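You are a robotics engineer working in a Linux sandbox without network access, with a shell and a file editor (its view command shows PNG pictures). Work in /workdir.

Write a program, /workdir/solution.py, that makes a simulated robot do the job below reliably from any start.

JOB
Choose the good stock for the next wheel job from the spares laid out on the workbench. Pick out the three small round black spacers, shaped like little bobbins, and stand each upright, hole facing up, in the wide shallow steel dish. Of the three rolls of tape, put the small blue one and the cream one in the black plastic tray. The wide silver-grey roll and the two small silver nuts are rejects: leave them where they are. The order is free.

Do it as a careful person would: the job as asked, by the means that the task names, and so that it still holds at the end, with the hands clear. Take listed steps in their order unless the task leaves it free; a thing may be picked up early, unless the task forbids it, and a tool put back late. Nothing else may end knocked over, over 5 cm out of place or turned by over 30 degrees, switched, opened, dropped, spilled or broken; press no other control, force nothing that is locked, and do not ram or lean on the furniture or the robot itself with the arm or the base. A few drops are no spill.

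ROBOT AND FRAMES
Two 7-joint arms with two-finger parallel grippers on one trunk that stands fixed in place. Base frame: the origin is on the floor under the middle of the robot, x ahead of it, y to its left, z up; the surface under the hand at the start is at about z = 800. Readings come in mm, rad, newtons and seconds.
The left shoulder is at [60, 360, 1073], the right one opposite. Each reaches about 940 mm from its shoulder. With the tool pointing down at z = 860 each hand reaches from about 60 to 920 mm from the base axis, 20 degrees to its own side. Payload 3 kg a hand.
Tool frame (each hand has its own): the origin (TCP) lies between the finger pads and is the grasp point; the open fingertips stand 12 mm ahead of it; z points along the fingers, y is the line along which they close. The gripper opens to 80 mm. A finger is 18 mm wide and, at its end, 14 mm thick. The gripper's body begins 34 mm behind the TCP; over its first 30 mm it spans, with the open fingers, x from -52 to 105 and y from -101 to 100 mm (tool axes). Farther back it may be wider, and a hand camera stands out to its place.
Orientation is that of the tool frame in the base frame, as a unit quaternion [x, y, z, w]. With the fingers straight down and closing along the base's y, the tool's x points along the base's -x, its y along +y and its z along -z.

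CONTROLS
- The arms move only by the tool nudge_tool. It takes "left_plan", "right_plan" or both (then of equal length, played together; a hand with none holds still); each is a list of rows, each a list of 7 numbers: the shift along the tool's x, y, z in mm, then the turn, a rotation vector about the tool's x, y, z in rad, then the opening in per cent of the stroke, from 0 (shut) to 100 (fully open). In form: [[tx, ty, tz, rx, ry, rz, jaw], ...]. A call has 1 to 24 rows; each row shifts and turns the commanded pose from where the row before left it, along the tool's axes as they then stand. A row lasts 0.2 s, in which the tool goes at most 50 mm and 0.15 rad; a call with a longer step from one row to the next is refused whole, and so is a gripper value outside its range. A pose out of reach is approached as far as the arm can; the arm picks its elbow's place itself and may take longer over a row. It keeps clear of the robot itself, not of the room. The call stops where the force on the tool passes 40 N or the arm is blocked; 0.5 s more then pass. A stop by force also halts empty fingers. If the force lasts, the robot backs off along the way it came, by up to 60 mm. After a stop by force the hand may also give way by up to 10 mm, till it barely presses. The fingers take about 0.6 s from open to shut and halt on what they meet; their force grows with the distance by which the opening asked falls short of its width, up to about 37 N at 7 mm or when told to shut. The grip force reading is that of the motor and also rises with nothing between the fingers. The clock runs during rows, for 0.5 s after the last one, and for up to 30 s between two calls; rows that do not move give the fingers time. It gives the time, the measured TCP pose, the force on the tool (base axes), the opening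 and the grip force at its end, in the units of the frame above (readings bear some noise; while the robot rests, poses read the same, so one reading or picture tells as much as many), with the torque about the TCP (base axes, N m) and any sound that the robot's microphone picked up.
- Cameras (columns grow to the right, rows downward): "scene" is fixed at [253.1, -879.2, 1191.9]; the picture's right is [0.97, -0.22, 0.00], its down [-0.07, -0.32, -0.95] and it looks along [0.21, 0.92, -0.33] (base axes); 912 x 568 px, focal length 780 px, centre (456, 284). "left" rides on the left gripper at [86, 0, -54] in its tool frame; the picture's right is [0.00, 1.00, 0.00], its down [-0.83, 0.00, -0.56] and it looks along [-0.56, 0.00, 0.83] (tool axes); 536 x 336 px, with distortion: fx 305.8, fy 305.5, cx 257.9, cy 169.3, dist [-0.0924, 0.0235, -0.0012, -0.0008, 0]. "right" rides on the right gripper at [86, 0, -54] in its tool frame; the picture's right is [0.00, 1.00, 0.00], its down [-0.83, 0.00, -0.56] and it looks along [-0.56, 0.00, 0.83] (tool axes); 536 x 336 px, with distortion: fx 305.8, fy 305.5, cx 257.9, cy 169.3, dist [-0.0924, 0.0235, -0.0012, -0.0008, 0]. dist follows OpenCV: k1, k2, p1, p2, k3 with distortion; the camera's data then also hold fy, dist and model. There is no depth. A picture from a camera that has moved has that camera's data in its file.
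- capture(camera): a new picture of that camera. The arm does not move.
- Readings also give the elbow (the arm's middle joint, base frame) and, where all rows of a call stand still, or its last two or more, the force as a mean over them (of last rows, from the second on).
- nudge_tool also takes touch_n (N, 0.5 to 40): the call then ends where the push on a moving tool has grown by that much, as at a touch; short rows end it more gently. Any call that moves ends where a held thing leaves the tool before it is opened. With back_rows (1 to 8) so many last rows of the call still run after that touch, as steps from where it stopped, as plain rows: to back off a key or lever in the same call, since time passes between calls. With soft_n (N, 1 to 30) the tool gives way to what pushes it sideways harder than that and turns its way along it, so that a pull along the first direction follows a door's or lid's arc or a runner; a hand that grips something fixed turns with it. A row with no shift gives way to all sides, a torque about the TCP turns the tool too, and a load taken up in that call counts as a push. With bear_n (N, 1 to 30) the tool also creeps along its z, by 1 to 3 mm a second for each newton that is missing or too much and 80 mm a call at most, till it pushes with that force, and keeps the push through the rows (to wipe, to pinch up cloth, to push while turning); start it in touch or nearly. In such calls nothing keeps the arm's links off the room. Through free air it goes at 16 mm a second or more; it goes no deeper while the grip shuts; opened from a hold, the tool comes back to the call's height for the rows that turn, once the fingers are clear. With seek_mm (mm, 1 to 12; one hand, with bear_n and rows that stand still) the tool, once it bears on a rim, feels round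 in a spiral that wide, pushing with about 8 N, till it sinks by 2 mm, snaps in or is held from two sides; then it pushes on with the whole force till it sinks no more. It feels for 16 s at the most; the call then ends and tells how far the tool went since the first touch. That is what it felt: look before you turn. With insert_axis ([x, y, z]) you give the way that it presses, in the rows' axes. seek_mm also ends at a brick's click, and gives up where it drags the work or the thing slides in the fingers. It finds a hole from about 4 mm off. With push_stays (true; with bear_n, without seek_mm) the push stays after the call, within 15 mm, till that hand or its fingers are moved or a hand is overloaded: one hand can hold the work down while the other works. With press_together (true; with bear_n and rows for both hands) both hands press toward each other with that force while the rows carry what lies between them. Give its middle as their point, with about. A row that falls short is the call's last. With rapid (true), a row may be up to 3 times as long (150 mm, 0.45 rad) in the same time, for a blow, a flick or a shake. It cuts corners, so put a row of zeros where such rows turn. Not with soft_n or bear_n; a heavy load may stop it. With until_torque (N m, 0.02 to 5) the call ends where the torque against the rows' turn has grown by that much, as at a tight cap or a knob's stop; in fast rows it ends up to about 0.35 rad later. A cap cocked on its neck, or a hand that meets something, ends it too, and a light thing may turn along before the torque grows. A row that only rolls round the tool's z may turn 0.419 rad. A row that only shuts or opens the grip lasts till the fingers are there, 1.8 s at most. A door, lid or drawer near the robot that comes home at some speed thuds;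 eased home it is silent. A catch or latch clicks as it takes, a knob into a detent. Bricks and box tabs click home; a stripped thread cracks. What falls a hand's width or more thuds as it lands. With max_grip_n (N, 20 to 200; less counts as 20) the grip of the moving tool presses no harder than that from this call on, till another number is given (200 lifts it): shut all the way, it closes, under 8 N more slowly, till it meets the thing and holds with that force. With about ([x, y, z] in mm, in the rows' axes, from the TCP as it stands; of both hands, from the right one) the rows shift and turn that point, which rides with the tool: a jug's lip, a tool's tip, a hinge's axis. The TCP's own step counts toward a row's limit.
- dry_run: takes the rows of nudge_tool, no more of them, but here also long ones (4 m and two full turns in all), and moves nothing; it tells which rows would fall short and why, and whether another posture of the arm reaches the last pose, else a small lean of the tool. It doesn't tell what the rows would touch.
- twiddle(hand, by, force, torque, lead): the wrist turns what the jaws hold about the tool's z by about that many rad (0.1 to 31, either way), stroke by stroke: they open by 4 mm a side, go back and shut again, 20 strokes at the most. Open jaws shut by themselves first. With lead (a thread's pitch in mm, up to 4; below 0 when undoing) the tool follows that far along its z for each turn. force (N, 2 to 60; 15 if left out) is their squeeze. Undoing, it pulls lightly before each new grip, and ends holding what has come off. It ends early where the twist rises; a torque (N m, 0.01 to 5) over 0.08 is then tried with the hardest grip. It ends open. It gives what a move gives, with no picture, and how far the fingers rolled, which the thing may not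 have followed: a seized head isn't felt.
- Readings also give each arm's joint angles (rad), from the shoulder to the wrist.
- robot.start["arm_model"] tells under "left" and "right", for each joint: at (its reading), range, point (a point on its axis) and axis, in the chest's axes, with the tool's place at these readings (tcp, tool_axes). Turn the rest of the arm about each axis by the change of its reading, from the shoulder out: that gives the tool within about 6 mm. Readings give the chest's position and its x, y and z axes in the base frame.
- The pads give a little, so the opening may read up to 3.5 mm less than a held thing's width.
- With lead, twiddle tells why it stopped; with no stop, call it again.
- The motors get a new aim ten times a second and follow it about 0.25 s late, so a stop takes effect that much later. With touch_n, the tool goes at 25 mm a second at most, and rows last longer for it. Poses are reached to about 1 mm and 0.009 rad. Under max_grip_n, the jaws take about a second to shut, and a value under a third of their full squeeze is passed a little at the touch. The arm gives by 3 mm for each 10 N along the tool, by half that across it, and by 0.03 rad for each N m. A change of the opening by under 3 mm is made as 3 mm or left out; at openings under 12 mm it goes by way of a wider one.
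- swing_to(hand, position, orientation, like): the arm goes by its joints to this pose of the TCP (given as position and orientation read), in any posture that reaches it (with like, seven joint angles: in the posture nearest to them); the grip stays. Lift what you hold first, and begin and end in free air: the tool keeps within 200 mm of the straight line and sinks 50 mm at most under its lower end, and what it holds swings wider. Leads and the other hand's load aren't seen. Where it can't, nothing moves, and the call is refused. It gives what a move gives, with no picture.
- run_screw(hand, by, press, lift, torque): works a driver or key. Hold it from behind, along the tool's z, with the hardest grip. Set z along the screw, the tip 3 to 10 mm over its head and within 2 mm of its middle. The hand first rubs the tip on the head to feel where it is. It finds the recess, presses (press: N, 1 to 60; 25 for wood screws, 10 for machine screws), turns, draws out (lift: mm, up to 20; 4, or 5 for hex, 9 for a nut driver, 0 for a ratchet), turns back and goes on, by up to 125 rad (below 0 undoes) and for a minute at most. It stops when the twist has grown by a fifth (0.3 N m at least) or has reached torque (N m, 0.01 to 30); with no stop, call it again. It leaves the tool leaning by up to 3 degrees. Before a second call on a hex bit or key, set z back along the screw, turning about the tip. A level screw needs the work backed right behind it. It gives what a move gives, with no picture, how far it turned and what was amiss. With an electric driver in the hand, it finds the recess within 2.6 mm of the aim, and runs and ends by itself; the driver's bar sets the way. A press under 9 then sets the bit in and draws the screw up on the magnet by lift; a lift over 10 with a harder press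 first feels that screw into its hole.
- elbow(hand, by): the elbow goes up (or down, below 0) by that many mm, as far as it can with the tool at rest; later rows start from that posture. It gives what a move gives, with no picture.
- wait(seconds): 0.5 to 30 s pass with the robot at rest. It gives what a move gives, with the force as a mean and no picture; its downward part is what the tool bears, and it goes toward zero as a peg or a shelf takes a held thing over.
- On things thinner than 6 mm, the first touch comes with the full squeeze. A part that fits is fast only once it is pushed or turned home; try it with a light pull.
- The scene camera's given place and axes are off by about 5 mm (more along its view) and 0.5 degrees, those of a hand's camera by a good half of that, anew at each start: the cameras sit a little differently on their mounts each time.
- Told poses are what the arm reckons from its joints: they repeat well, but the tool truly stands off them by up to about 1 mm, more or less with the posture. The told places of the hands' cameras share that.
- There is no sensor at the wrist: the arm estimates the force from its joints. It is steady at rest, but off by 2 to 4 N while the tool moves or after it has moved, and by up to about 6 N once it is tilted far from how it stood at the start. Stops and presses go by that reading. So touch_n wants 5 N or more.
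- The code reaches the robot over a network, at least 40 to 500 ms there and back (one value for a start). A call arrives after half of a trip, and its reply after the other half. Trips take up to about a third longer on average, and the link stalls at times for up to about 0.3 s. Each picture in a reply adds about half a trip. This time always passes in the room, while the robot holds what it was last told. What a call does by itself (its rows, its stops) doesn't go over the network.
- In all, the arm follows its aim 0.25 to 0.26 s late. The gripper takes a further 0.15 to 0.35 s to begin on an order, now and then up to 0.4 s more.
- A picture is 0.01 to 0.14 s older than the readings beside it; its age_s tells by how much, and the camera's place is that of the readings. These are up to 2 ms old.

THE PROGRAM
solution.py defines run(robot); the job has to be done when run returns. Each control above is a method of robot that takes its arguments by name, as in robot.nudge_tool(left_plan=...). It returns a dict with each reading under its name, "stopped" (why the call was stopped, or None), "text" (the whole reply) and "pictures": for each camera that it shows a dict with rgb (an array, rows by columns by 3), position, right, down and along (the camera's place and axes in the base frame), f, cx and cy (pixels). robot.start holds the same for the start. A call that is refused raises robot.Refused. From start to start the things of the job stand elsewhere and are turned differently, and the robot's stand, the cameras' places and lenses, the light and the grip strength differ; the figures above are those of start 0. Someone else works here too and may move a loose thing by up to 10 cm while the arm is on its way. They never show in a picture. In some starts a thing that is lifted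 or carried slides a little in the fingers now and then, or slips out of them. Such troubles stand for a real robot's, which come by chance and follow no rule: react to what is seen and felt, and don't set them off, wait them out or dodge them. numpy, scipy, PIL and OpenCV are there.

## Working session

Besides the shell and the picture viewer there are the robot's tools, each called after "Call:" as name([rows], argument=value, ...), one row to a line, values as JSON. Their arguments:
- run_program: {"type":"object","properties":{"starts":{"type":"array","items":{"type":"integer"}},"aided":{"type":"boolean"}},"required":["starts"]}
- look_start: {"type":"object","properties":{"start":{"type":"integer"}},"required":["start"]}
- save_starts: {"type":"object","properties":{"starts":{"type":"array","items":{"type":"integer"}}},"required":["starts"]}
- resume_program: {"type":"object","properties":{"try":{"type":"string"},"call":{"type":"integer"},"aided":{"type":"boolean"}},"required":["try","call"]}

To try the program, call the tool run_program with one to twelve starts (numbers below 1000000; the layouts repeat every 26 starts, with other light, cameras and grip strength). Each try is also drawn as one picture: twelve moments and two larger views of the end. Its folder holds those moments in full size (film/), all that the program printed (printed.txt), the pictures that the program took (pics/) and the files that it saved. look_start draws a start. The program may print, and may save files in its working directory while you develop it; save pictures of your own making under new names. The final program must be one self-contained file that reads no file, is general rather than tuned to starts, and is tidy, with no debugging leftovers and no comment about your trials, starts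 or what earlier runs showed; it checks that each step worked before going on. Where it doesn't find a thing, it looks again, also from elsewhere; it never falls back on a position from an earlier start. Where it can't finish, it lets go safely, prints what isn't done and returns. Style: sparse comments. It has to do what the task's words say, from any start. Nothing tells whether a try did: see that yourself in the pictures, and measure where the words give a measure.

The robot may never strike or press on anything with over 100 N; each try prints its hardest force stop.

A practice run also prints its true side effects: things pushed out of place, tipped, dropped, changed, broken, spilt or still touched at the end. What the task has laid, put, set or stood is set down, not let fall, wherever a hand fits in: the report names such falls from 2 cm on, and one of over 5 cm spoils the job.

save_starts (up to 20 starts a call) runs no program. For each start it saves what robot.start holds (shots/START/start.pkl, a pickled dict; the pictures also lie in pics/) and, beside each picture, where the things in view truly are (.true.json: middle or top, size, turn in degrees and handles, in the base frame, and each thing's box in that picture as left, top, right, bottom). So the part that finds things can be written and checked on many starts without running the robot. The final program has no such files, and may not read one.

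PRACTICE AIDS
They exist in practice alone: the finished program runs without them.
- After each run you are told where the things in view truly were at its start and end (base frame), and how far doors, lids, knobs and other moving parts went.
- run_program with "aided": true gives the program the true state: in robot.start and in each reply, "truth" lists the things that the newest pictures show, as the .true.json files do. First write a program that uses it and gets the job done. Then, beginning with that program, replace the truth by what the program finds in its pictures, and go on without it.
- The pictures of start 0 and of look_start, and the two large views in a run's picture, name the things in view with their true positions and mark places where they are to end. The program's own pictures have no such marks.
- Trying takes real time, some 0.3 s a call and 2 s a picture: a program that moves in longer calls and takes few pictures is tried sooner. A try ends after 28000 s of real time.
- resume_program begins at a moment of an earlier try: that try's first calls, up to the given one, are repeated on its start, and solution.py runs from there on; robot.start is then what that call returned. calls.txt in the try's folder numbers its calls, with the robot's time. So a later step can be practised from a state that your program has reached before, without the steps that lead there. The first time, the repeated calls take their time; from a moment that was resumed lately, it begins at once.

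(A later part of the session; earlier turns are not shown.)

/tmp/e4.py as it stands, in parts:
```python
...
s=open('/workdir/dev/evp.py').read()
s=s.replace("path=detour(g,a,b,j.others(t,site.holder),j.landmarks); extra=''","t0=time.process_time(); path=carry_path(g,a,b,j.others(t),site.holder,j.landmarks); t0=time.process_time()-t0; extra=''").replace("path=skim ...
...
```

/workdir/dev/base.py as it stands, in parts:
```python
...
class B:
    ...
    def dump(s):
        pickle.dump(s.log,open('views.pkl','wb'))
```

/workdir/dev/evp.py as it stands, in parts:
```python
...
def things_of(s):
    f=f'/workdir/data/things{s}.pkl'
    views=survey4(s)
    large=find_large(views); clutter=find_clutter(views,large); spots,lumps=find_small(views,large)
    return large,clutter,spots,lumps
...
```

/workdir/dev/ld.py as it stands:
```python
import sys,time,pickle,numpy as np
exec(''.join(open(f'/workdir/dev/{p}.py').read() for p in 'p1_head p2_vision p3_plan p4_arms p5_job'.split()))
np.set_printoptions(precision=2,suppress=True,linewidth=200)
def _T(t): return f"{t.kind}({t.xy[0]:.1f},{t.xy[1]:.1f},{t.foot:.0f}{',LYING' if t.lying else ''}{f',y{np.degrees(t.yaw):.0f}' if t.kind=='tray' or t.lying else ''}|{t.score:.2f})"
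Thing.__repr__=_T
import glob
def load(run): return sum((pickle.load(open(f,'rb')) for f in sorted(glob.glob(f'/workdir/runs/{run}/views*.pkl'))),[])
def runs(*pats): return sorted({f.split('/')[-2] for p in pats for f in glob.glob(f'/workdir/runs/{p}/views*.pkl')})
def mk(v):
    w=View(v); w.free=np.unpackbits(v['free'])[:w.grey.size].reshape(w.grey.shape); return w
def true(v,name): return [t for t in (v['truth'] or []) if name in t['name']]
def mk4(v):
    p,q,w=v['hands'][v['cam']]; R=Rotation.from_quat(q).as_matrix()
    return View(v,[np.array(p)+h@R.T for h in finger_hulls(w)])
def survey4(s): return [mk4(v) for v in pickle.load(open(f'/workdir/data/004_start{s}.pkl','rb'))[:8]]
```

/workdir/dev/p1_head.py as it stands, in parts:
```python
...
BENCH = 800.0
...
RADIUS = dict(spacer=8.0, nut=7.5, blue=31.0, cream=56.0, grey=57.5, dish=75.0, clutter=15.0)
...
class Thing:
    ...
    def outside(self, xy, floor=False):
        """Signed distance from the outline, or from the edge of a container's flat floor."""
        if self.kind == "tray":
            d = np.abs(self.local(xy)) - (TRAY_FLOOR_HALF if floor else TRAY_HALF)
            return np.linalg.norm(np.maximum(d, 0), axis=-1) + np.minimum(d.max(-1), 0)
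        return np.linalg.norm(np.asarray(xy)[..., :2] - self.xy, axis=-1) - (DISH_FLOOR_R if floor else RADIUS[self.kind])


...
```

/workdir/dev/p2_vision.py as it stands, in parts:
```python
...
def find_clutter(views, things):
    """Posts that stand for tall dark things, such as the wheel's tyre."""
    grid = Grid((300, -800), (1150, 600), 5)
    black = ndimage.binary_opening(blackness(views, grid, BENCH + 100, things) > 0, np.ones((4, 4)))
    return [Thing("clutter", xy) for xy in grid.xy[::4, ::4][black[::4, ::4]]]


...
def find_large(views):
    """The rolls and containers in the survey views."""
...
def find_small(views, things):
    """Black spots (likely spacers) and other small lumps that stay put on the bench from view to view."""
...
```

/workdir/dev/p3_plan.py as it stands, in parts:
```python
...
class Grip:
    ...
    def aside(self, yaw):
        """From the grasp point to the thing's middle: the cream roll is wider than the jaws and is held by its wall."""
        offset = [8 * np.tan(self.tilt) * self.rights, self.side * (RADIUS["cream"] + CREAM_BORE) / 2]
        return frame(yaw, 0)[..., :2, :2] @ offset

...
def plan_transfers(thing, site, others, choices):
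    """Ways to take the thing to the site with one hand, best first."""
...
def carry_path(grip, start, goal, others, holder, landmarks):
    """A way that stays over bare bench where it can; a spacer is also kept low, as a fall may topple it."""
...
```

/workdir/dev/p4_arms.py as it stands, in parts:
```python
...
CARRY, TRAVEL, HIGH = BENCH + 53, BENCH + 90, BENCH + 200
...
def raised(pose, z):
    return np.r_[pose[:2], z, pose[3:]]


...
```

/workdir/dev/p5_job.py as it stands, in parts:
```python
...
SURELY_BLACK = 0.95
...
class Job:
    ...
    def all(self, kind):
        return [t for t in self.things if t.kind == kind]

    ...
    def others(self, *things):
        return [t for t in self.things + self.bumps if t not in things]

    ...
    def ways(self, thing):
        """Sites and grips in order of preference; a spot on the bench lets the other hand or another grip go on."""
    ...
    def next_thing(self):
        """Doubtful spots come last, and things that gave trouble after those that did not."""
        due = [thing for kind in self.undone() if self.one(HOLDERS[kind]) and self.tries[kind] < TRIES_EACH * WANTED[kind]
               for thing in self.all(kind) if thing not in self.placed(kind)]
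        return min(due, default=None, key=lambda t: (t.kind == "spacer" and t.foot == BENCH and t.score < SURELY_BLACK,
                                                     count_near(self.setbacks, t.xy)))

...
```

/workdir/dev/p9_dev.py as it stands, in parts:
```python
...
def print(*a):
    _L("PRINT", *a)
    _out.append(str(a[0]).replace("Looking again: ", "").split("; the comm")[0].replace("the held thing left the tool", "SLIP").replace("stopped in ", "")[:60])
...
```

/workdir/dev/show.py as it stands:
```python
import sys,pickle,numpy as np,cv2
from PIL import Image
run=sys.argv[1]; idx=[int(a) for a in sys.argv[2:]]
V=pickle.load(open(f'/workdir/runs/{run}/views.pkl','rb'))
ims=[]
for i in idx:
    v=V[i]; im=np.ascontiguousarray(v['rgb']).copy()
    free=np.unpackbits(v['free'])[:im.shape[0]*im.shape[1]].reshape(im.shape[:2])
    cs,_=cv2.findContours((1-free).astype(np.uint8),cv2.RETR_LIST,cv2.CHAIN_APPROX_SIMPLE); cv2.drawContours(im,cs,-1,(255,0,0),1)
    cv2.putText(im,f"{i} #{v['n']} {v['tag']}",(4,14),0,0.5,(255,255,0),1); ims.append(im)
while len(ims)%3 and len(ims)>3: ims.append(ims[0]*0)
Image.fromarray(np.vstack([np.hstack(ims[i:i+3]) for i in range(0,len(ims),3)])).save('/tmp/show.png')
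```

```bash
cd /workdir && grep -n "" runs/012_start26/log.txt | sed -n 1,140p | cut -c1-260
```

```text
1:  #1 t2.6 l n9 [429.9, 400.2, 1160.5] w0.0 F[0.8, -1.8, 1.2] Q[-0.  -0.3 -0.1  2.1 -0.   1.8 -0.1] r n9 [429.4, -99.9, 1160.0] w0.0 F[-0.3, 0.7, -0.4] Q[ 0.3 -0.1  0.2  1.9  0.2  1.7  0.5]  
2:   TRUE hub spacer (339.0, 227.0, 805.0) 0
3:   TRUE hub spacer (542.0, -36.0, 805.0) 0
4:   TRUE hub spacer (398.0, -112.0, 805.0) 0
5:   TRUE insulating tape (557.0, 55.0, 809.0) 0
6:   TRUE masking tape (428.0, 289.0, 812.0) 0
7:   TRUE duct tape (415.0, 128.0, 824.0) 0
8:   TRUE spare eight mm nut (598.0, 319.0, 803.0) 0
9:   TRUE spare eight mm nut (509.0, -83.0, 803.0) 0
10:   TRUE parts dish (517.0, -343.0, 821.0) 0
11:  #4 t7.5 l n12 [431.3, 99.9, 1159.9] w0.0 F[0.1, -1.4, 2.7] Q[ 0.2 -0.1  0.3  1.9  0.2  1.7  0.5] r n12 [429.5, -400.1, 1159.7] w0.0 F[-1.0, 1.7, 0.2] Q[ 0.  -0.3 -0.1  2.1 -0.1  1.8 -0.1]  
12:  #7 t11.7 l n9 [639.6, 100.4, 1158.9] w0.0 F[0.1, -1.4, 0.3] Q[ 0.2  0.3  0.2  1.4 -0.   1.6  0.4] r n9 [640.0, -401.0, 1159.3] w0.0 F[-0.9, -0.4, 0.2] Q[ 0.   0.2 -0.1  1.6  0.   1.5 -0.1]  
13:   TRUE wooden chock (727.0, -509.0, 838.0) 0
14:   TRUE parts tray (809.0, 244.0, 820.0) 0
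15:  #10 t16.3 l n12 [640.8, 399.6, 1159.7] w0.0 F[0.4, -2.9, 0.6] Q[-0.1  0.2  0.   1.6 -0.   1.5 -0.1] r n12 [640.6, -99.6, 1160.2] w0.0 F[-1.0, -0.9, 0.3] Q[0.3 0.3 0.1 1.4 0.  1.6 0.4]  
16:  #13 t25.8 l n14 [309.7, 500.7, 1179.1] w0.0 F[0.4, -0.9, -1.2] Q[-0.3 -0.9 -0.1  2.5 -0.1  1.5  0.1]  
17:  #14 t29.8 r n14 [553.5, -344.8, 926.1] w0.0 F[-0.4, 0.6, 0.8] Q[ 0.1  0.2 -0.   2.2  0.   1.   0. ]  
18:DISH dish(515.7,-344.9,800|0.66) []
19:SURVEY [cream(428.5,286.3,800|0.78), grey(414.9,126.4,800|0.70), dish(515.7,-344.9,800|0.66), blue(556.0,52.5,800|0.90), tray(811.5,241.7,800,y167|0.87), spacer(397.9,-113.0,800|1.10), spacer(340.7,225.8,800|1.10), spacer(542.1,-39.0,800|1.10), spacer(509.4
20:  #16 dry every row is in reach
21:PLAN spacer(397.9,-113.0,800|1.10) right tilt0 side0 rise0 rightsFalse c0.4 [ 397.95 -113.    813.8     4.47    0.  ] [ 527.72 -320.89  827.8     3.92    0.  ] dish(515.7,-344.9,800|0.66)
22:  #17 t38.1 r n17 [407.3, -71.6, 891.9] w32.0 F[-0.3, -1.2, 0.8] Q[ 0.4  0.1  0.3  2.4 -0.2  0.9 -0.4]  
23:LOOK spacer(397.9,-113.0,800|1.10) -> spacer(398.9,-114.0,800|0.89)
24:  #19 t40.8 r n5 [399.2, -114.4, 874.5] w32.0 F[-1.6, 0.4, 0.9] Q[ 0.3  0.   0.3  2.7 -0.   0.5 -0.7]  
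25:  #20 t43.9 r n6 [398.3, -114.5, 821.4] w32.0 F[0.0, 0.2, 1.9] Q[ 0.4  0.2  0.2  2.7 -0.1  0.3 -0.6] 8 
26:  #21 t45.4 r n3 [399.2, -113.4, 814.4] w32.0 F[-0.6, -0.4, 1.5] Q[ 0.4  0.2  0.2  2.7 -0.2  0.3 -0.6] 8 
27:  #22 t47.1 r n1 [399.1, -113.5, 814.4] w14.3 F[-0.7, -0.3, 1.5] Q[ 0.4  0.2  0.2  2.7 -0.2  0.3 -0.6]  
28:  #23 t49.0 r n3 [398.8, -113.9, 825.2] w14.3 F[-0.3, -0.5, -1.1] Q[ 0.4  0.2  0.2  2.7 -0.1  0.3 -0.6]  
29:  #24 t53.2 r n16 [528.0, -320.8, 864.6] w14.3 F[0.3, 0.8, 0.9] Q[ 0.   0.2  0.   2.5 -0.   0.5 -0.7]  
30:  #25 t55.3 r n3 [528.4, -320.5, 835.1] w14.3 F[-1.1, -0.8, 2.3] Q[ 0.   0.2  0.   2.5 -0.   0.4 -0.7] 6 
31:  #26 t58.0 r n12 [527.5, -321.0, 828.5] w14.3 F[0.4, -0.5, 3.0] Q[ 0.   0.3  0.   2.5 -0.   0.4 -0.7] 5 stopped in row 9 (right hand): the force on the tool changed by as much as was asked; the commanded pose now lies on the row's line, as far along as the
32:  #27 t59.5 r n7 [527.8, -320.9, 828.5] w14.3 F[0.5, -0.4, 2.4] Q[ 0.   0.3  0.   2.5 -0.   0.4 -0.7] 5 stopped in row 3 (right hand): the force on the tool changed by as much as was asked; the commanded pose now lies on the row's line, as far along as the 
33:  #28 t61.1 r n1 [527.8, -320.9, 828.4] w23.1 F[0.4, -0.3, 2.4] Q[ 0.   0.3  0.   2.5 -0.   0.4 -0.7]  
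34:  #29 t63.1 r n5 [527.7, -320.6, 890.0] w23.1 F[-1.2, -0.5, -1.6] Q[ 0.   0.1  0.   2.5 -0.   0.6 -0.7]  
35:  #30 t65.1 r n5 [543.4, -320.4, 925.8] w23.1 F[-0.3, 0.5, 0.4] Q[ 0.1  0.1  0.   2.3 -0.2  1.  -0.5]  
36:   TRUE hub spacer (529.0, -319.0, 819.0) 0
37:DISH dish(516.6,-345.6,800|0.66) [spacer(527.7,-322.1,814|0.93)]
38:  #32 dry every row is in reach
39:PLAN spacer(340.7,225.8,800|1.10) right tilt0 side0 rise0 rightsFalse c0.7 [340.7  225.76 813.8    4.61   0.  ] [ 492.61 -345.58  827.8     3.52    0.  ] dish(516.6,-345.6,800|0.66)
40:  #33 t73.7 r n23 [345.2, 268.3, 889.6] w32.1 F[0.8, -1.3, 1.6] Q[ 0.9  0.8  0.4  1.3 -0.4  1.3 -0.1]  
41:LOOK spacer(340.7,225.8,800|1.10) -> spacer(340.5,224.2,800|0.94)
42:  #35 t76.6 r n5 [340.3, 224.9, 874.8] w32.1 F[-0.9, 1.0, 1.3] Q[ 0.7  0.6  0.5  1.8 -0.4  0.8 -0.1]  
43:  #36 t79.8 r n6 [340.3, 224.2, 822.2] w32.1 F[-0.1, -0.1, 0.9] Q[ 0.7  0.7  0.4  1.8 -0.4  0.7 -0.1] 8 
44:  #37 t81.5 r n3 [340.9, 224.2, 813.7] w32.1 F[-0.7, 1.1, 2.2] Q[ 0.7  0.7  0.4  1.8 -0.4  0.7 -0.1] 8 
45:  #38 t83.0 r n1 [341.0, 223.8, 813.3] w14.6 F[-0.7, 0.6, 1.9] Q[ 0.7  0.7  0.4  1.8 -0.4  0.7 -0.1]  
46:  #39 t84.8 r n3 [340.2, 224.0, 825.8] w14.6 F[-0.3, -0.6, -1.0] Q[ 0.7  0.7  0.4  1.8 -0.4  0.7 -0.1]  
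47:  #40 t87.7 r n20 [502.6, 211.4, 837.0] w14.6 F[-1.3, 0.3, -0.1] Q[ 0.6  0.9  0.4  1.4 -0.3  0.9 -0.1]  stopped in row 10 (right hand): the force on the tool passed its limit at 69 N (the readings are from after the stop); the commanded pose is now the meas
48:PRINT Looking again: stopped in row 10 (right hand): the force on the tool passed its limit at 69 N (the readings are from after the stop); the commanded pose is now the measured one
49:  #41 t88.9 r n1 [502.6, 211.4, 837.0] w14.6 F[-0.9, 0.2, -0.7] Q[ 0.6  0.9  0.4  1.4 -0.3  0.9 -0.1]   stops so far: 1, the hardest at 69 N
50:  #42 t90.9 r n3 [503.1, 212.8, 836.6] w14.6 F[-1.6, -0.3, 1.3] Q[ 0.7  0.9  0.3  1.4 -0.3  0.9 -0.1]  stopped in row 3 (right hand): the force on the tool passed its limit at 40 N (the readings are from after the stop); the commanded pose is now the measur
51:  #43 t92.4 r n6 [503.4, 213.0, 836.7] w14.6 F[-0.2, 0.0, 0.6] Q[ 0.6  0.9  0.3  1.4 -0.3  0.9 -0.1] 6 stopped in row 2 (right hand): the force on the tool changed by as much as was asked; the commanded pose now lies on the row's line, as far along as the t
52:  #44 t94.1 r n1 [503.4, 213.1, 836.7] w22.6 F[0.1, -0.1, 0.3] Q[ 0.6  0.9  0.3  1.4 -0.3  0.9 -0.1]   stops so far: 2, the hardest at 69 N
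53:  #45 t95.8 r n4 [503.8, 212.6, 889.9] w22.6 F[-1.1, 0.4, -1.3] Q[ 0.6  0.8  0.4  1.4 -0.3  1.  -0.1]   stops so far: 2, the hardest at 69 N
54:PRINT While letting go: stopped in row 3 (right hand): the force on the tool passed its limit at 40 N (the readings are from after the stop); the commanded pose is now the measured one
55:  #46 t97.9 r n6 [503.6, 212.8, 1000.4] w22.6 F[-1.0, -0.9, -1.7] Q[ 0.6  0.7  0.4  1.3 -0.3  1.2 -0.2]   stops so far: 2, the hardest at 69 N
56:  #47 t101.7 r n14 [406.6, -143.1, 1090.0] w22.6 F[-0.3, 1.2, 0.2] Q[ 0.3 -0.5  0.2  2.5  0.1  1.1  0.1]   stops so far: 2, the hardest at 69 N
57:  #48 t105.4 r n14 [308.7, -500.0, 1182.5] w22.6 F[-0.7, -0.1, -0.7] Q[-0.2 -0.9 -0.2  2.5 -0.2  1.5  0.2]   stops so far: 2, the hardest at 69 N
58:  #49 t109.6 l n16 [430.1, 400.4, 1159.9] w0.0 F[-0.6, -1.6, 3.1] Q[-0.1 -0.3  0.   2.1 -0.   1.8 -0.1] r n16 [429.9, -99.2, 1157.9] w0.0 F[-1.0, -0.1, 0.2] Q[ 0.2 -0.1  0.3  1.9  0.2  1.7  0.5]   stops so far: 2, the hardest at 69 N
59:   TRUE hub spacer (504.0, 216.0, 805.0) 0
60:   TRUE masking tape (497.0, 244.0, 812.0) 0
61:  #52 t114.5 l n12 [429.6, 99.7, 1159.5] w0.0 F[0.1, 0.2, 1.5] Q[ 0.2 -0.1  0.3  1.9  0.2  1.7  0.5] r n12 [430.0, -399.9, 1160.7] w0.0 F[-1.2, 1.7, 0.3] Q[-0.  -0.3 -0.   2.1 -0.   1.8 -0.1]   stops so far: 2, the hardest at 69 N
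62:  #55 t118.6 l n9 [640.2, 99.6, 1159.2] w0.0 F[-1.3, -0.5, 0.4] Q[ 0.2  0.4  0.3  1.4 -0.   1.6  0.5] r n9 [640.3, -400.2, 1158.6] w0.0 F[-1.4, -0.2, 0.0] Q[-0.   0.2 -0.   1.6 -0.   1.5 -0.1]   stops so far: 2, the hardest at 69 N
63:  #58 t123.3 l n12 [639.1, 400.0, 1160.8] w0.0 F[-0.2, -2.5, 0.8] Q[-0.1  0.2  0.1  1.6 -0.   1.5 -0.1] r n12 [639.2, -99.8, 1160.5] w0.0 F[-1.0, -1.3, 0.8] Q[0.3 0.3 0.2 1.4 0.  1.6 0.4]   stops so far: 2, the hardest at 69 N
64:  #61 t132.2 l n14 [310.4, 499.6, 1178.5] w0.0 F[0.0, -1.6, 0.4] Q[-0.4 -0.9 -0.1  2.5 -0.1  1.5  0.1]   stops so far: 2, the hardest at 69 N
65:  #62 t136.0 r n14 [552.8, -343.4, 924.9] w0.0 F[0.2, 0.2, 1.6] Q[ 0.   0.2  0.   2.2 -0.   1.  -0. ]   stops so far: 2, the hardest at 69 N
66:  #64 t138.8 r n4 [568.7, -317.2, 890.0] w0.0 F[-2.2, -2.6, 1.5] Q[ 0.1  0.3  0.   2.2 -0.   1.   0. ]   stops so far: 2, the hardest at 69 N
67:LOOK spacer(526.2,-321.0,814|0.93) -> spacer(526.2,-321.0,814|0.95)
68:DISH dish(515.8,-344.6,800|0.66) [spacer(526.2,-321.0,814|0.95)]
69:SURVEY [cream(497.1,240.8,800|0.78), grey(414.8,126.3,800|0.70), dish(515.8,-344.6,800|0.66), blue(556.0,52.4,800|0.89), tray(811.5,241.8,800,y167|0.87), spacer(541.3,-38.8,800|1.10), spacer(508.9,-85.0,800|0.72), spacer(526.2,-321.0,814|0.95)] 54 183
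70:  #66 dry every row is in reach
71:PLAN spacer(541.3,-38.8,800|1.10) right tilt0 side0 rise0 rightsFalse c0.6 [541.31 -38.84 813.8    3.73   0.  ] [ 491.78 -344.64  827.8     3.18    0.  ] dish(515.8,-344.6,800|0.66)
72:  #67 t145.1 r n12 [576.4, -15.0, 891.0] w32.0 F[-0.6, -1.1, 1.1] Q[ 0.4  0.6  0.2  1.7 -0.1  1.2  0.1]   stops so far: 2, the hardest at 69 N
73:LOOK spacer(541.3,-38.8,800|1.10) -> spacer(541.0,-39.0,800|0.94)
74:  #69 t147.7 r n5 [540.7, -40.0, 874.8] w32.0 F[0.4, -0.6, -0.2] Q[ 0.3  0.4  0.2  2.1 -0.1  0.7  0.1]   stops so far: 2, the hardest at 69 N
75:  #70 t150.8 r n6 [541.5, -38.4, 821.3] w32.0 F[-0.8, -1.6, 1.9] Q[ 0.4  0.5  0.2  2.1 -0.2  0.6  0.1] 8  stops so far: 2, the hardest at 69 N
76:  #71 t152.3 r n3 [541.0, -39.2, 814.5] w32.0 F[-0.6, -0.2, 1.6] Q[ 0.4  0.5  0.2  2.1 -0.2  0.5  0.1] 8  stops so far: 2, the hardest at 69 N
77:  #72 t154.3 r n1 [540.9, -39.2, 814.5] w15.0 F[-0.6, -0.2, 1.6] Q[ 0.4  0.5  0.2  2.1 -0.2  0.5  0.1]   stops so far: 2, the hardest at 69 N
78:  #73 t156.1 r n3 [540.9, -39.1, 825.9] w15.0 F[-1.2, -1.1, -0.5] Q[ 0.4  0.5  0.2  2.1 -0.2  0.6  0.1]   stops so far: 2, the hardest at 69 N
79:  #74 t160.7 r n18 [493.1, -345.6, 862.6] w15.0 F[-0.5, 1.0, -0.6] Q[ 0.   0.1  0.   2.6  0.   0.4 -0. ]   stops so far: 2, the hardest at 69 N
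80:  #75 t162.8 r n3 [491.7, -344.3, 834.8] w15.0 F[-0.7, -1.2, 1.7] Q[0.  0.2 0.  2.6 0.  0.4 0. ] 6  stops so far: 2, the hardest at 69 N
81:  #76 t165.2 r n12 [492.0, -344.5, 828.5] w15.0 F[-1.2, -0.8, 2.2] Q[ 0.   0.2  0.   2.6 -0.   0.3  0. ] 5 stopped in row 8 (right hand): the force on the tool changed by as much as was asked; the commanded pose now lies on the row's line, as far along as t
82:  #77 t166.9 r n7 [492.2, -344.2, 828.6] w15.0 F[-1.3, -1.2, 2.0] Q[ 0.   0.2  0.   2.6 -0.   0.3  0. ] 5 stopped in row 3 (right hand): the force on the tool changed by as much as was asked; the commanded pose now lies on the row's line, as far along as th
83:  #78 t168.6 r n1 [491.7, -344.4, 828.6] w23.0 F[-1.1, -0.8, 1.9] Q[ 0.   0.2  0.   2.6 -0.   0.3  0. ]   stops so far: 2, the hardest at 69 N
84:  #79 t170.6 r n5 [491.0, -344.4, 889.5] w23.0 F[-1.0, -0.4, -0.5] Q[ 0.  -0.   0.   2.6  0.   0.5 -0. ]   stops so far: 2, the hardest at 69 N
85:  #80 t172.6 r n5 [553.4, -343.0, 925.2] w23.0 F[-2.1, -0.2, 0.3] Q[ 0.   0.2  0.   2.2 -0.   1.   0. ]   stops so far: 2, the hardest at 69 N
86:   TRUE hub spacer (493.0, -344.0, 819.0) 0
87:DISH dish(516.0,-344.6,800|0.66) [spacer(526.4,-320.8,814|0.93), spacer(491.4,-345.4,814|0.85)]
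88:  #82 t178.2 r n5 [553.6, -343.2, 999.8] w23.0 F[-1.0, 0.8, -1.4] Q[ 0.   0.1  0.   2.1  0.   1.2 -0. ]   stops so far: 2, the hardest at 69 N
89:  #83 t182.0 r n14 [310.2, -500.7, 1180.3] w23.0 F[0.4, 1.6, -0.2] Q[-0.3 -0.9 -0.2  2.5 -0.1  1.5  0.1]   stops so far: 2, the hardest at 69 N
90:  #84 dry every row is in reach
91:PLAN blue(556.0,52.4,800|0.89) left tilt0 side0 rise0 rightsFalse c0.0 [555.95  52.41 815.5    2.59   0.  ] [810.27 200.99 819.5    2.93   0.  ] tray(811.5,241.8,800,y167|0.87)
92:  #85 t187.8 l n22 [587.7, 32.5, 924.4] w79.7 F[-1.3, -1.1, 2.8] Q[ 0.2  0.6  0.4  1.7 -0.2  1.2  0.1]   stops so far: 2, the hardest at 69 N
93:LOOK blue(556.0,52.4,800|0.89) -> blue(557.0,52.7,800|0.98)
94:  #87 t190.5 l n5 [557.2, 52.8, 875.1] w79.7 F[0.4, -1.6, 1.8] Q[ 0.2  0.4  0.4  2.1 -0.3  0.7  0.2]   stops so far: 2, the hardest at 69 N
95:  #88 t193.6 l n6 [556.7, 52.4, 824.0] w79.7 F[-1.3, -0.6, 0.4] Q[ 0.2  0.5  0.3  2.1 -0.3  0.6  0.2] 8  stops so far: 2, the hardest at 69 N
96:  #89 t195.1 l n3 [557.1, 53.0, 815.3] w79.7 F[-0.2, -0.4, 2.0] Q[ 0.2  0.5  0.3  2.1 -0.3  0.6  0.2] 8  stops so far: 2, the hardest at 69 N
97:  #90 t197.2 l n1 [557.0, 53.0, 815.2] w60.9 F[-0.4, -0.2, 2.1] Q[ 0.2  0.5  0.3  2.1 -0.3  0.6  0.2]   stops so far: 2, the hardest at 69 N
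98:  #91 t199.2 l n5 [556.9, 53.8, 868.8] w60.9 F[0.2, -0.3, -1.0] Q[ 0.2  0.4  0.4  2.1 -0.3  0.7  0.2]   stops so far: 2, the hardest at 69 N
99:  #92 t203.2 l n15 [810.2, 201.1, 868.1] w60.7 F[-1.0, -0.8, 0.7] Q[ 0.1  1.   0.2  1.1 -0.2  1.1  0.1]   stops so far: 2, the hardest at 69 N
100:  #93 t205.8 l n5 [810.2, 201.3, 826.8] w60.7 F[-0.3, -0.7, 2.3] Q[ 0.1  1.   0.2  1.1 -0.2  1.   0.1] 6  stops so far: 2, the hardest at 69 N
101:  #94 t208.8 l n12 [811.0, 200.8, 819.2] w60.7 F[-0.7, -0.9, 2.4] Q[ 0.1  1.   0.2  1.1 -0.2  1.   0.1] 5 stopped in row 10 (left hand): the force on the tool changed by as much as was asked; the commanded pose now lies on the row's line, as far along as t
102:  #95 t210.7 l n6 [810.2, 200.9, 819.1] w60.7 F[-0.5, -1.1, 1.2] Q[ 0.1  1.   0.2  1.1 -0.2  1.   0.1] 5 stopped in row 5 (left hand): the force on the tool changed by as much as was asked; the commanded pose now lies on the row's line, as far along as the
103:  #96 t212.3 l n1 [810.3, 200.9, 819.1] w71.7 F[-0.4, -1.0, 1.0] Q[ 0.1  1.   0.2  1.1 -0.2  1.   0.1]   stops so far: 2, the hardest at 69 N
104:  #97 t214.3 l n5 [810.2, 201.6, 890.1] w71.7 F[-0.7, -1.5, 0.1] Q[ 0.1  0.9  0.2  1.2 -0.2  1.1  0.1]   stops so far: 2, the hardest at 69 N
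105:  #98 t216.0 l n4 [816.7, 200.0, 925.1] w71.7 F[-0.8, 0.7, -0.4] Q[ 0.1  0.9  0.2  1.1 -0.2  1.2  0.1]   stops so far: 2, the hardest at 69 N
106:   TRUE insulating tape (809.0, 202.0, 813.0) 0
107:   TRUE ball tin (1205.0, 224.0, 809.0) 0
108:LOOK blue(810.2,200.9,804|0.89) -> blue(808.9,200.2,804|0.77)
109:  #100 dry every row is in reach
110:PLAN cream(497.1,240.8,800|0.78) left tilt0 side1 rise0 rightsFalse c0.3 [451.62 228.85 817.     1.83   0.  ] [775.8  285.38 821.     2.02   0.  ] tray(811.5,241.8,800,y167|0.87)
111:  #101 t222.2 l n15 [505.9, 203.5, 924.6] w45.7 F[0.1, -2.0, 1.6] Q[-0.   0.1  0.4  2.4 -0.3  0.9 -0.7]   stops so far: 2, the hardest at 69 N
112:LOOK cream(497.1,240.8,800|0.78) -> cream(496.2,241.0,800|0.80)
113:  #103 t224.9 l n5 [450.6, 228.9, 875.1] w45.7 F[0.7, -1.8, 0.9] Q[-0.1 -0.   0.4  2.7  0.   0.5 -1. ]   stops so far: 2, the hardest at 69 N
114:  #104 t228.0 l n6 [450.8, 228.7, 824.9] w45.7 F[-0.8, -0.8, 2.1] Q[-0.1  0.2  0.4  2.7 -0.2  0.3 -0.8] 8  stops so far: 2, the hardest at 69 N
115:  #105 t229.6 l n3 [450.6, 229.0, 817.0] w45.7 F[1.1, -1.3, 0.5] Q[-0.1  0.2  0.3  2.7 -0.2  0.3 -0.8] 8  stops so far: 2, the hardest at 69 N
116:  #106 t231.6 l n1 [450.5, 229.1, 817.0] w18.0 F[0.4, -0.6, 0.5] Q[-0.1  0.2  0.3  2.7 -0.2  0.3 -0.8]   stops so far: 2, the hardest at 69 N
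117:  #107 t233.6 l n5 [450.4, 229.0, 869.9] w18.0 F[0.5, -1.4, -1.5] Q[-0.1  0.   0.4  2.7  0.   0.4 -1. ]   stops so far: 2, the hardest at 69 N
118:  #108 t238.1 l n18 [776.1, 285.0, 871.0] w18.0 F[-0.3, -2.3, -0.3] Q[-0.1  0.8  0.3  1.5 -0.2  0.9 -0.9]   stops so far: 2, the hardest at 69 N
119:  #109 t240.8 l n5 [776.0, 284.4, 828.1] w18.0 F[-0.6, -1.0, 0.8] Q[-0.1  0.8  0.2  1.5 -0.2  0.9 -0.9] 6  stops so far: 2, the hardest at 69 N
120:  #110 t243.9 l n12 [776.2, 285.6, 820.8] w18.0 F[-1.2, -0.2, 1.1] Q[-0.1  0.9  0.2  1.5 -0.2  0.9 -0.9] 5 stopped in row 11 (left hand): the force on the tool changed by as much as was asked; the commanded pose now lies on the row's line, as far along as 
121:  #111 t245.6 l n6 [775.8, 285.3, 820.7] w18.0 F[-0.5, 0.0, 1.4] Q[-0.1  0.9  0.2  1.5 -0.2  0.9 -0.9] 5 stopped in row 3 (left hand): the force on the tool changed by as much as was asked; the commanded pose now lies on the row's line, as far along as the
122:  #112 t247.0 l n1 [775.8, 285.4, 820.8] w29.9 F[-0.6, -0.5, 1.0] Q[-0.1  0.9  0.2  1.5 -0.2  0.9 -0.9]   stops so far: 2, the hardest at 69 N
123:  #113 t249.0 l n5 [775.4, 285.8, 890.6] w29.9 F[-1.6, -0.2, -0.1] Q[-0.1  0.7  0.3  1.5 -0.2  1.  -0.9]   stops so far: 2, the hardest at 69 N
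124:  #114 t251.8 l n9 [816.2, 268.0, 924.3] w29.9 F[-2.5, -1.0, 0.8] Q[ 0.   0.9  0.2  1.1 -0.5  1.2 -1.3]   stops so far: 2, the hardest at 69 N
125:   TRUE masking tape (818.0, 306.0, 816.0) 0
126:LOOK cream(818.1,305.8,804|0.78) -> cream(817.1,303.1,804|0.74)
127:  #116 t255.8 l n5 [815.1, 268.3, 1000.1] w29.9 F[-0.1, 0.0, -0.1] Q[ 0.   0.8  0.2  1.  -0.4  1.4 -1.3]   stops so far: 2, the hardest at 69 N
128:  #117 t259.5 l n14 [563.1, 384.6, 1089.5] w29.9 F[1.0, -2.0, 0.9] Q[-0.2 -0.1  0.1  2.1 -0.1  1.2 -0.6]   stops so far: 2, the hardest at 69 N
129:  #118 t263.3 l n14 [309.3, 499.1, 1180.0] w29.9 F[-0.1, -1.0, -0.3] Q[-0.5 -0.9 -0.   2.5 -0.   1.5  0. ]   stops so far: 2, the hardest at 69 N
130:  #119 dry every row is in reach
131:PLAN spacer(508.9,-85.0,800|0.72) right tilt0 side0 rise0 rightsFalse c0.6 [508.93 -84.97 813.8    2.99   0.  ] [ 528.04 -368.56  827.8     2.43    0.  ] dish(516.0,-344.6,800|0.66)
132:  #120 t269.0 r n21 [550.6, -90.3, 889.7] w32.0 F[-1.3, -0.4, 0.8] Q[0.2 0.4 0.3 2.  0.  1.  0.6]   stops so far: 2, the hardest at 69 N
133:LOOK spacer(508.9,-85.0,800|0.72) -> None
134:PRINT Looking again: no spacer where one was expected
135:  #122 t272.1 r n6 [550.6, -90.7, 1000.3] w32.0 F[0.2, -0.3, -0.7] Q[0.2 0.2 0.3 1.9 0.1 1.2 0.6]   stops so far: 2, the hardest at 69 N
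136:  #123 t276.9 r n19 [310.7, -501.1, 1178.1] w32.0 F[-0.2, 0.4, 0.1] Q[-0.3 -0.9 -0.2  2.5 -0.1  1.5  0.2]   stops so far: 2, the hardest at 69 N
137:  #124 t281.1 l n16 [430.4, 400.5, 1159.3] w0.0 F[0.1, -1.5, 2.7] Q[-0.3 -0.3  0.2  2.1 -0.   1.8 -0.1] r n16 [429.9, -99.2, 1161.1] w0.0 F[-0.8, -0.6, 0.5] Q[ 0.1 -0.1  0.4  1.9  0.2  1.7  0.5]   stops so far: 2, the hardest at 69 N
138:  #127 t285.8 l n12 [431.3, 99.7, 1160.1] w0.0 F[0.2, -2.1, 2.4] Q[-0.  -0.1  0.5  1.9  0.2  1.7  0.5] r n12 [429.3, -400.1, 1161.3] w0.0 F[-0.4, 1.2, 0.8] Q[-0.1 -0.3  0.   2.1 -0.   1.8 -0.1]   stops so far: 2, the hardest at 69 N
139:  #130 t290.0 l n9 [640.4, 100.8, 1159.9] w0.0 F[0.1, -1.1, 1.8] Q[-0.   0.4  0.5  1.4 -0.1  1.6  0.5] r n9 [639.8, -400.9, 1160.1] w0.0 F[-1.4, -0.4, 0.6] Q[-0.1  0.2  0.   1.6 -0.   1.5 -0.1]   stops so far: 2, the hardest at 69 N
140:  #133 t294.9 l n12 [639.9, 399.9, 1159.6] w0.0 F[-0.3, -2.5, -0.2] Q[-0.3  0.2  0.3  1.6 -0.   1.5 -0. ] r n12 [640.1, -99.7, 1160.4] w0.0 F[-0.8, -1.3, 1.0] Q[ 0.2  0.3  0.2  1.4 -0.   1.6  0.4]   stops so far: 2, the hardest at 69 N
```

```bash
cd /workdir && cat > /tmp/a.py <<'E'
exec(open('/workdir/dev/ld.py').read())
V=load('012_start26')
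for i,v in enumerate(V[:13]): print(i,v['n'],v['tag'],v['cam'],[(t['name'],t['centre']) for t in v['truth'] if 'masking' in t['name']])
views=[mk(v) for v in V[:8]]
large=find_large(views); clutter=find_clutter(views,large); spots,lumps=find_small(views,large)
lm=[t.xy for t in large]+[s.xy for s in spots if s.score>.95]
g=Grip('right','spacer',0.0)
start=np.array([341,223.8,CARRY+g.height,4.61,0]); goal=np.array([492.6,-345.6,CARRY+g.height,3.52,0])
dish=[t for t in large if t.kind=='dish'][0]
oth=large+clutter+lumps+[s for s in spots if s.outside([341,224])>10]
p=carry_path(g,start,goal,oth,dish,lm)
cream=[t for t in large if t.kind=='cream'][0]; grey=[t for t in large if t.kind=='grey'][0]
for r in p[:40]: print(r, round(cream.outside(r)), round(grey.outside(r)))
E
python3 /tmp/a.py; python3 dev/show.py 012_start26 11; ls runs/012_start26/film; grep -n "" runs/012_start26/calls.txt | sed -n 30,42p | cut -c1-200
```

```text
0 2 survey left [('masking tape', [428.0, 289.0, 812.0])]
1 3 survey right [('masking tape', [428.0, 289.0, 812.0])]
2 5 survey left [('masking tape', [428.0, 289.0, 812.0])]
3 6 survey right [('masking tape', [428.0, 289.0, 812.0])]
4 8 survey left [('masking tape', [428.0, 289.0, 812.0])]
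5 9 survey right [('masking tape', [428.0, 289.0, 812.0])]
6 11 survey left [('masking tape', [428.0, 289.0, 812.0])]
7 12 survey right [('masking tape', [428.0, 289.0, 812.0])]
8 15 inspect_dish right [('masking tape', [428.0, 289.0, 812.0])]
9 18 look_closely right [('masking tape', [428.0, 289.0, 812.0])]
10 31 inspect_dish right [('masking tape', [428.0, 289.0, 812.0])]
11 34 look_closely right [('masking tape', [428.0, 289.0, 812.0])]
12 50 survey left [('masking tape', [497.0, 244.0, 812.0])]
[341.   223.8  825.8    4.61   0.  ] 52 65
[351.52 225.   833.52   4.6    0.  ] 42 60
[361.82 225.99 847.     4.58   0.  ] 34 55
[371.9  226.77 847.     4.57   0.  ] 26 52
[381.77 227.34 847.     4.56   0.  ] 19 49
[391.41 227.69 847.     4.54   0.  ] 13 46
[400.84 227.84 847.     4.53   0.  ] 9 45
[410.05 227.78 847.     4.51   0.  ] 5 44
[419.04 227.5  847.     4.5    0.  ] 4 44
[427.81 227.02 847.     4.49   0.  ] 3 44
[436.37 226.32 847.     4.47   0.  ] 4 45
[444.7  225.42 847.     4.46   0.  ] 7 46
[452.82 224.3  847.     4.45   0.  ] 11 47
[460.72 222.98 847.     4.43   0.  ] 15 49
[468.4  221.44 847.     4.42   0.  ] 20 52
[475.86 219.69 847.     4.41   0.  ] 26 54
[483.1  217.73 847.     4.39   0.  ] 32 56
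[490.13 215.56 847.     4.38   0.  ] 38 59
[496.94 213.18 837.58   4.36   0.  ] 44 62
[503.53 210.59 828.34   4.35   0.  ] 51 65
[509.9  207.79 825.8    4.34   0.  ] 57 68
[516.05 204.78 825.8    4.32   0.  ] 64 70
[521.98 201.56 825.8    4.31   0.  ] 70 73
[527.7  198.13 825.8    4.3    0.  ] 77 76
[533.2  194.48 825.8    4.28   0.  ] 83 79
[538.48 190.63 825.8    4.27   0.  ] 90 82
[543.54 186.57 825.8    4.26   0.  ] 96 85
[548.38 182.29 825.8    4.24   0.  ] 103 87
[553.   177.8  825.8    4.23   0.  ] 109 90
[557.41 173.11 825.8    4.21   0.  ] 116 92
[561.6 168.2 825.8   4.2   0. ] 122 95
[565.57 163.09 825.8    4.19   0.  ] 128 98
[569.32 157.76 825.8    4.17   0.  ] 135 100
[572.85 152.22 825.8    4.16   0.  ] 141 103
[576.16 146.47 825.8    4.15   0.  ] 147 105
[579.26 140.51 825.8    4.13   0.  ] 154 107
[582.14 134.34 825.8    4.12   0.  ] 160 110
[584.8  127.96 825.8    4.11   0.  ] 167 112
[587.24 121.37 825.8    4.09   0.  ] 173 115
[589.46 114.57 825.8    4.08   0.  ] 179 117
00_0s.png
01_26s.png
02_53s.png
03_74s.png
04_94s.png
05_123s.png
06_148s.png
07_188s.png
08_222s.png
09_269s.png
10_340s.png
11_404s.png
30:30 65.1 s nudge_tool
31:31 65.6 s capture
32:32 68.2 s dry_run
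33:33 73.7 s nudge_tool
34:34 74.3 s capture
35:35 76.6 s nudge_tool
36:36 79.8 s nudge_tool
37:37 81.5 s nudge_tool
38:38 83.0 s nudge_tool
39:39 84.8 s nudge_tool
40:40 87.7 s nudge_tool
41:41 88.9 s nudge_tool
42:42 90.9 s nudge_toolTraceback (most recent call last):
  File "/workdir/dev/show.py", line 4, in <module>
    V=pickle.load(open(f'/workdir/runs/{run}/views.pkl','rb'))
                  ~~~~^^^^^^^^^^^^^^^^^^^^^^^^^^^^^^^^^^^^^^^
FileNotFoundError: [Errno 2] No such file or directory: '/workdir/runs/012_start26/views.pkl'
```

```bash
cd /workdir && cat dev/evp.py; cat dev/show.py; ls data; grep -h "SLIP\|left the tool" runs/01[0-2]*/log.txt | grep "#" | cut -c1-120
```

```text
exec(open('/workdir/dev/ld.py').read())
import os
from multiprocessing import Pool
class FakeArms: pass
def things_of(s):
    f=f'/workdir/data/things{s}.pkl'
    views=survey4(s)
    large=find_large(views); clutter=find_clutter(views,large); spots,lumps=find_small(views,large)
    return large,clutter,spots,lumps
def one(s):
    large,clutter,spots,lumps=things_of(s)
    j=Job.__new__(Job); j.bumps=[];j.setbacks=[];j.not_spacers=[];j.tries=dict.fromkeys(WANTED,0);j.held=None;j.falls=[]
    j.landmarks=[t.xy for t in large]+[x.xy for x in spots if x.score>SURELY_BLACK]
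    j.things=large+clutter+lumps+[x if x.score>SURELY_BLACK else replace(x,kind='nut') for x in spots]
    out=[]
    for _ in range(9):
        t=j.next_thing()
        if not t: break
        for site,ch in j.ways(t):
            P=plan_transfers(t,site,j.others(t),ch)
            if P: break
        if not P: out.append(f'{t.kind} NONE'); break
        p=P[0]; g=p.grip; tw=lambda q:np.degrees(q[3]-plain_yaw(g.hand,q))
        a,b=raised(p.pick,CARRY+g.height),raised(p.place,CARRY+g.height)
        t0=time.process_time(); path=carry_path(g,a,b,j.others(t),site.holder,j.landmarks); t0=time.process_time()-t0; extra=''
        if t.kind=='spacer':
            d=np.linalg.norm(np.diff(path[:,:2],axis=0),axis=1); h=path[1:,2]-g.height-BENCH
            extra=f' L{d.sum():.0f} hi{d[(h>25)&(j.one('dish').outside(path[1:])>-20)].sum():.0f} {t0:.1f}s'
        out.append(f"{t.kind[:2]} {g.hand[0]}{np.degrees(g.tilt):.0f} tw{tw(p.pick):.0f}>{tw(p.place):.0f} c{p.cost:.1f} w{wrist_cost(g.hand,path).max():.0f}{extra}{'' if site.holder else ' RELAY'}")
        t.xy=p.place[:2]+g.aside(p.place[3]); t.foot=site.foot
    return f'{s}: '+' | '.join(out)
with Pool(2) as P:
    for r in P.map(one,range(12)): print(r)
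import sys,pickle,numpy as np,cv2
from PIL import Image
run=sys.argv[1]; idx=[int(a) for a in sys.argv[2:]]
V=pickle.load(open(f'/workdir/runs/{run}/views.pkl','rb'))
ims=[]
for i in idx:
    v=V[i]; im=np.ascontiguousarray(v['rgb']).copy()
    free=np.unpackbits(v['free'])[:im.shape[0]*im.shape[1]].reshape(im.shape[:2])
    cs,_=cv2.findContours((1-free).astype(np.uint8),cv2.RETR_LIST,cv2.CHAIN_APPROX_SIMPLE); cv2.drawContours(im,cs,-1,(255,0,0),1)
    cv2.putText(im,f"{i} #{v['n']} {v['tag']}",(4,14),0,0.5,(255,255,0),1); ims.append(im)
while len(ims)%3 and len(ims)>3: ims.append(ims[0]*0)
Image.fromarray(np.vstack([np.hstack(ims[i:i+3]) for i in range(0,len(ims),3)])).save('/tmp/show.png')
003_start0.pkl
004_start0.pkl
004_start1.pkl
004_start10.pkl
004_start11.pkl
004_start2.pkl
004_start3.pkl
004_start4.pkl
004_start5.pkl
004_start6.pkl
004_start7.pkl
004_start8.pkl
004_start9.pkl
  #25 t45.4 r n16 [570.9, 61.6, 829.8] w0.0 F[1.5, -0.4, 1.0] Q[ 0.3  0.7  0.4  1.8 -0.8  0.7 -1.6]  stopped in row 5 (r
  #27 t56.1 l n17 [634.0, -87.2, 828.1] w0.0 F[0.9, 2.5, 3.5] Q[ 0.4  0.8  0.3  1.7 -1.   0.5 -1.8]  stopped in row 13 (
  #78 t141.9 l n5 [537.6, -80.7, 868.3] w50.4 F[1.4, 2.4, 0.0] Q[ 0.4  0.6  0.4  1.8 -0.3  0.8  0.2]  stopped in row 5 (
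  #133 t244.7 l n13 [401.2, 206.0, 869.7] w0.0 F[0.6, 0.6, 0.2] Q[-0.2 -0.1  0.6  2.8  0.2  0.4 -0.2]  stopped in row 8 
  #57 t110.7 r n19 [813.6, -20.1, 829.4] w0.0 F[0.9, 1.4, -0.6] Q[ 0.3  1.2  0.3  0.9 -0.7  1.  -1.9]  stopped in row 16
  #169 t351.5 l n5 [409.2, 207.6, 870.1] w0.0 F[0.4, 0.0, -0.5] Q[-0.1 -0.1  0.5  2.8  0.1  0.4 -0.2]  stopped in row 5 
```

```bash
cd /workdir && sed -i "s#^V=pickle.load.*#import glob; V=sum((pickle.load(open(f,'rb')) for f in sorted(glob.glob(f'/workdir/runs/{run}/views*.pkl'))),[])#" dev/show.py && cat > /tmp/b.py <<'E'
src=open('/workdir/dev/evp.py').read()
exec(src[:src.index('def one')])
_sk=skim_heights
def cached(s):
    f=f'/tmp/things{s}.pkl'
    if not os.path.exists(f): pickle.dump(things_of(s),open(f,'wb'))
    return pickle.load(open(f,'rb'))
def one(a):
    s,mono,order=a
    global skim_heights,WANTED
    skim_heights=(lambda *a: np.maximum.accumulate(_sk(*a),0)) if mono else _sk
    WANTED=dict(spacer=3,blue=1,cream=1) if order=='s' else dict(blue=1,cream=1,spacer=3)
    large,clutter,spots,lumps=cached(s)
    j=Job.__new__(Job); j.bumps=[];j.setbacks=[];j.not_spacers=[];j.tries=dict.fromkeys(WANTED,0);j.held=None;j.falls=[]
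    j.landmarks=[t.xy for t in large]+[x.xy for x in spots if x.score>SURELY_BLACK]
    j.things=large+clutter+lumps+[x if x.score>SURELY_BLACK else replace(x,kind='nut') for x in spots]
    tp=[];ov=[];cost=0
    for _ in range(9):
        t=j.next_thing()
        if not t: break
        for site,ch in j.ways(t):
            P=plan_transfers(t,site,j.others(t),ch)
            if P: break
        p=P[0]; g=p.grip; cost+=p.cost
        a,b=raised(p.pick,CARRY+g.height),raised(p.place,CARRY+g.height)
        path=carry_path(g,a,b,j.others(t),site.holder,j.landmarks)
        d=np.linalg.norm(np.diff(path[:,:2],axis=0),axis=1); h=path[1:,2]-g.height-BENCH
        if t.kind=='spacer':
            h=h-14*(j.one('dish').outside(path[1:])<-10)
            tp.append((d*np.interp(h,[12,20,30,38,53],[.02,.05,.1,.17,.6])).sum()/d.sum())
        else:
            L=(path[:,:2]+g.aside(path[:,3]))[1:]
            over=np.any([x.outside(L)<RADIUS[t.kind] for x in j.all('spacer') if x.foot==BENCH]+[d<0],0)
            ov.append((d*over).sum()/d.sum())
        t.xy=p.place[:2]+g.aside(p.place[3]); t.foot=site.foot
    return np.mean(tp),np.mean(ov),cost
for s in range(12): cached(s)
with Pool(2) as P:
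  for order in 'st':
    for mono in (0,1):
        r=np.array(P.map(one,[(s,mono,order) for s in range(12)])); print(order,mono,r.mean(0),r[:,0],r[:,1])
E
time python3 /tmp/b.py
```

```text
s 0 [0.11 0.   9.86] [0.12 0.08 0.1  0.08 0.12 0.16 0.09 0.12 0.1  0.12 0.14 0.09] [0. 0. 0. 0. 0. 0. 0. 0. 0. 0. 0. 0.]
s 1 [0.13 0.   9.86] [0.14 0.09 0.1  0.09 0.13 0.16 0.12 0.13 0.19 0.12 0.14 0.1 ] [0. 0. 0. 0. 0. 0. 0. 0. 0. 0. 0. 0.]
t 0 [0.11 0.06 9.84] [0.11 0.08 0.1  0.08 0.12 0.16 0.08 0.12 0.09 0.12 0.14 0.09] [0.   0.12 0.13 0.14 0.   0.   0.   0.08 0.07 0.   0.08 0.13]
t 1 [0.12 0.06 9.84] [0.12 0.09 0.1  0.09 0.13 0.16 0.08 0.12 0.19 0.12 0.14 0.1 ] [0.   0.12 0.13 0.14 0.   0.   0.   0.08 0.07 0.   0.08 0.13]
real	2m38.233s
user	4m8.237s
sys	0m5.810s
```

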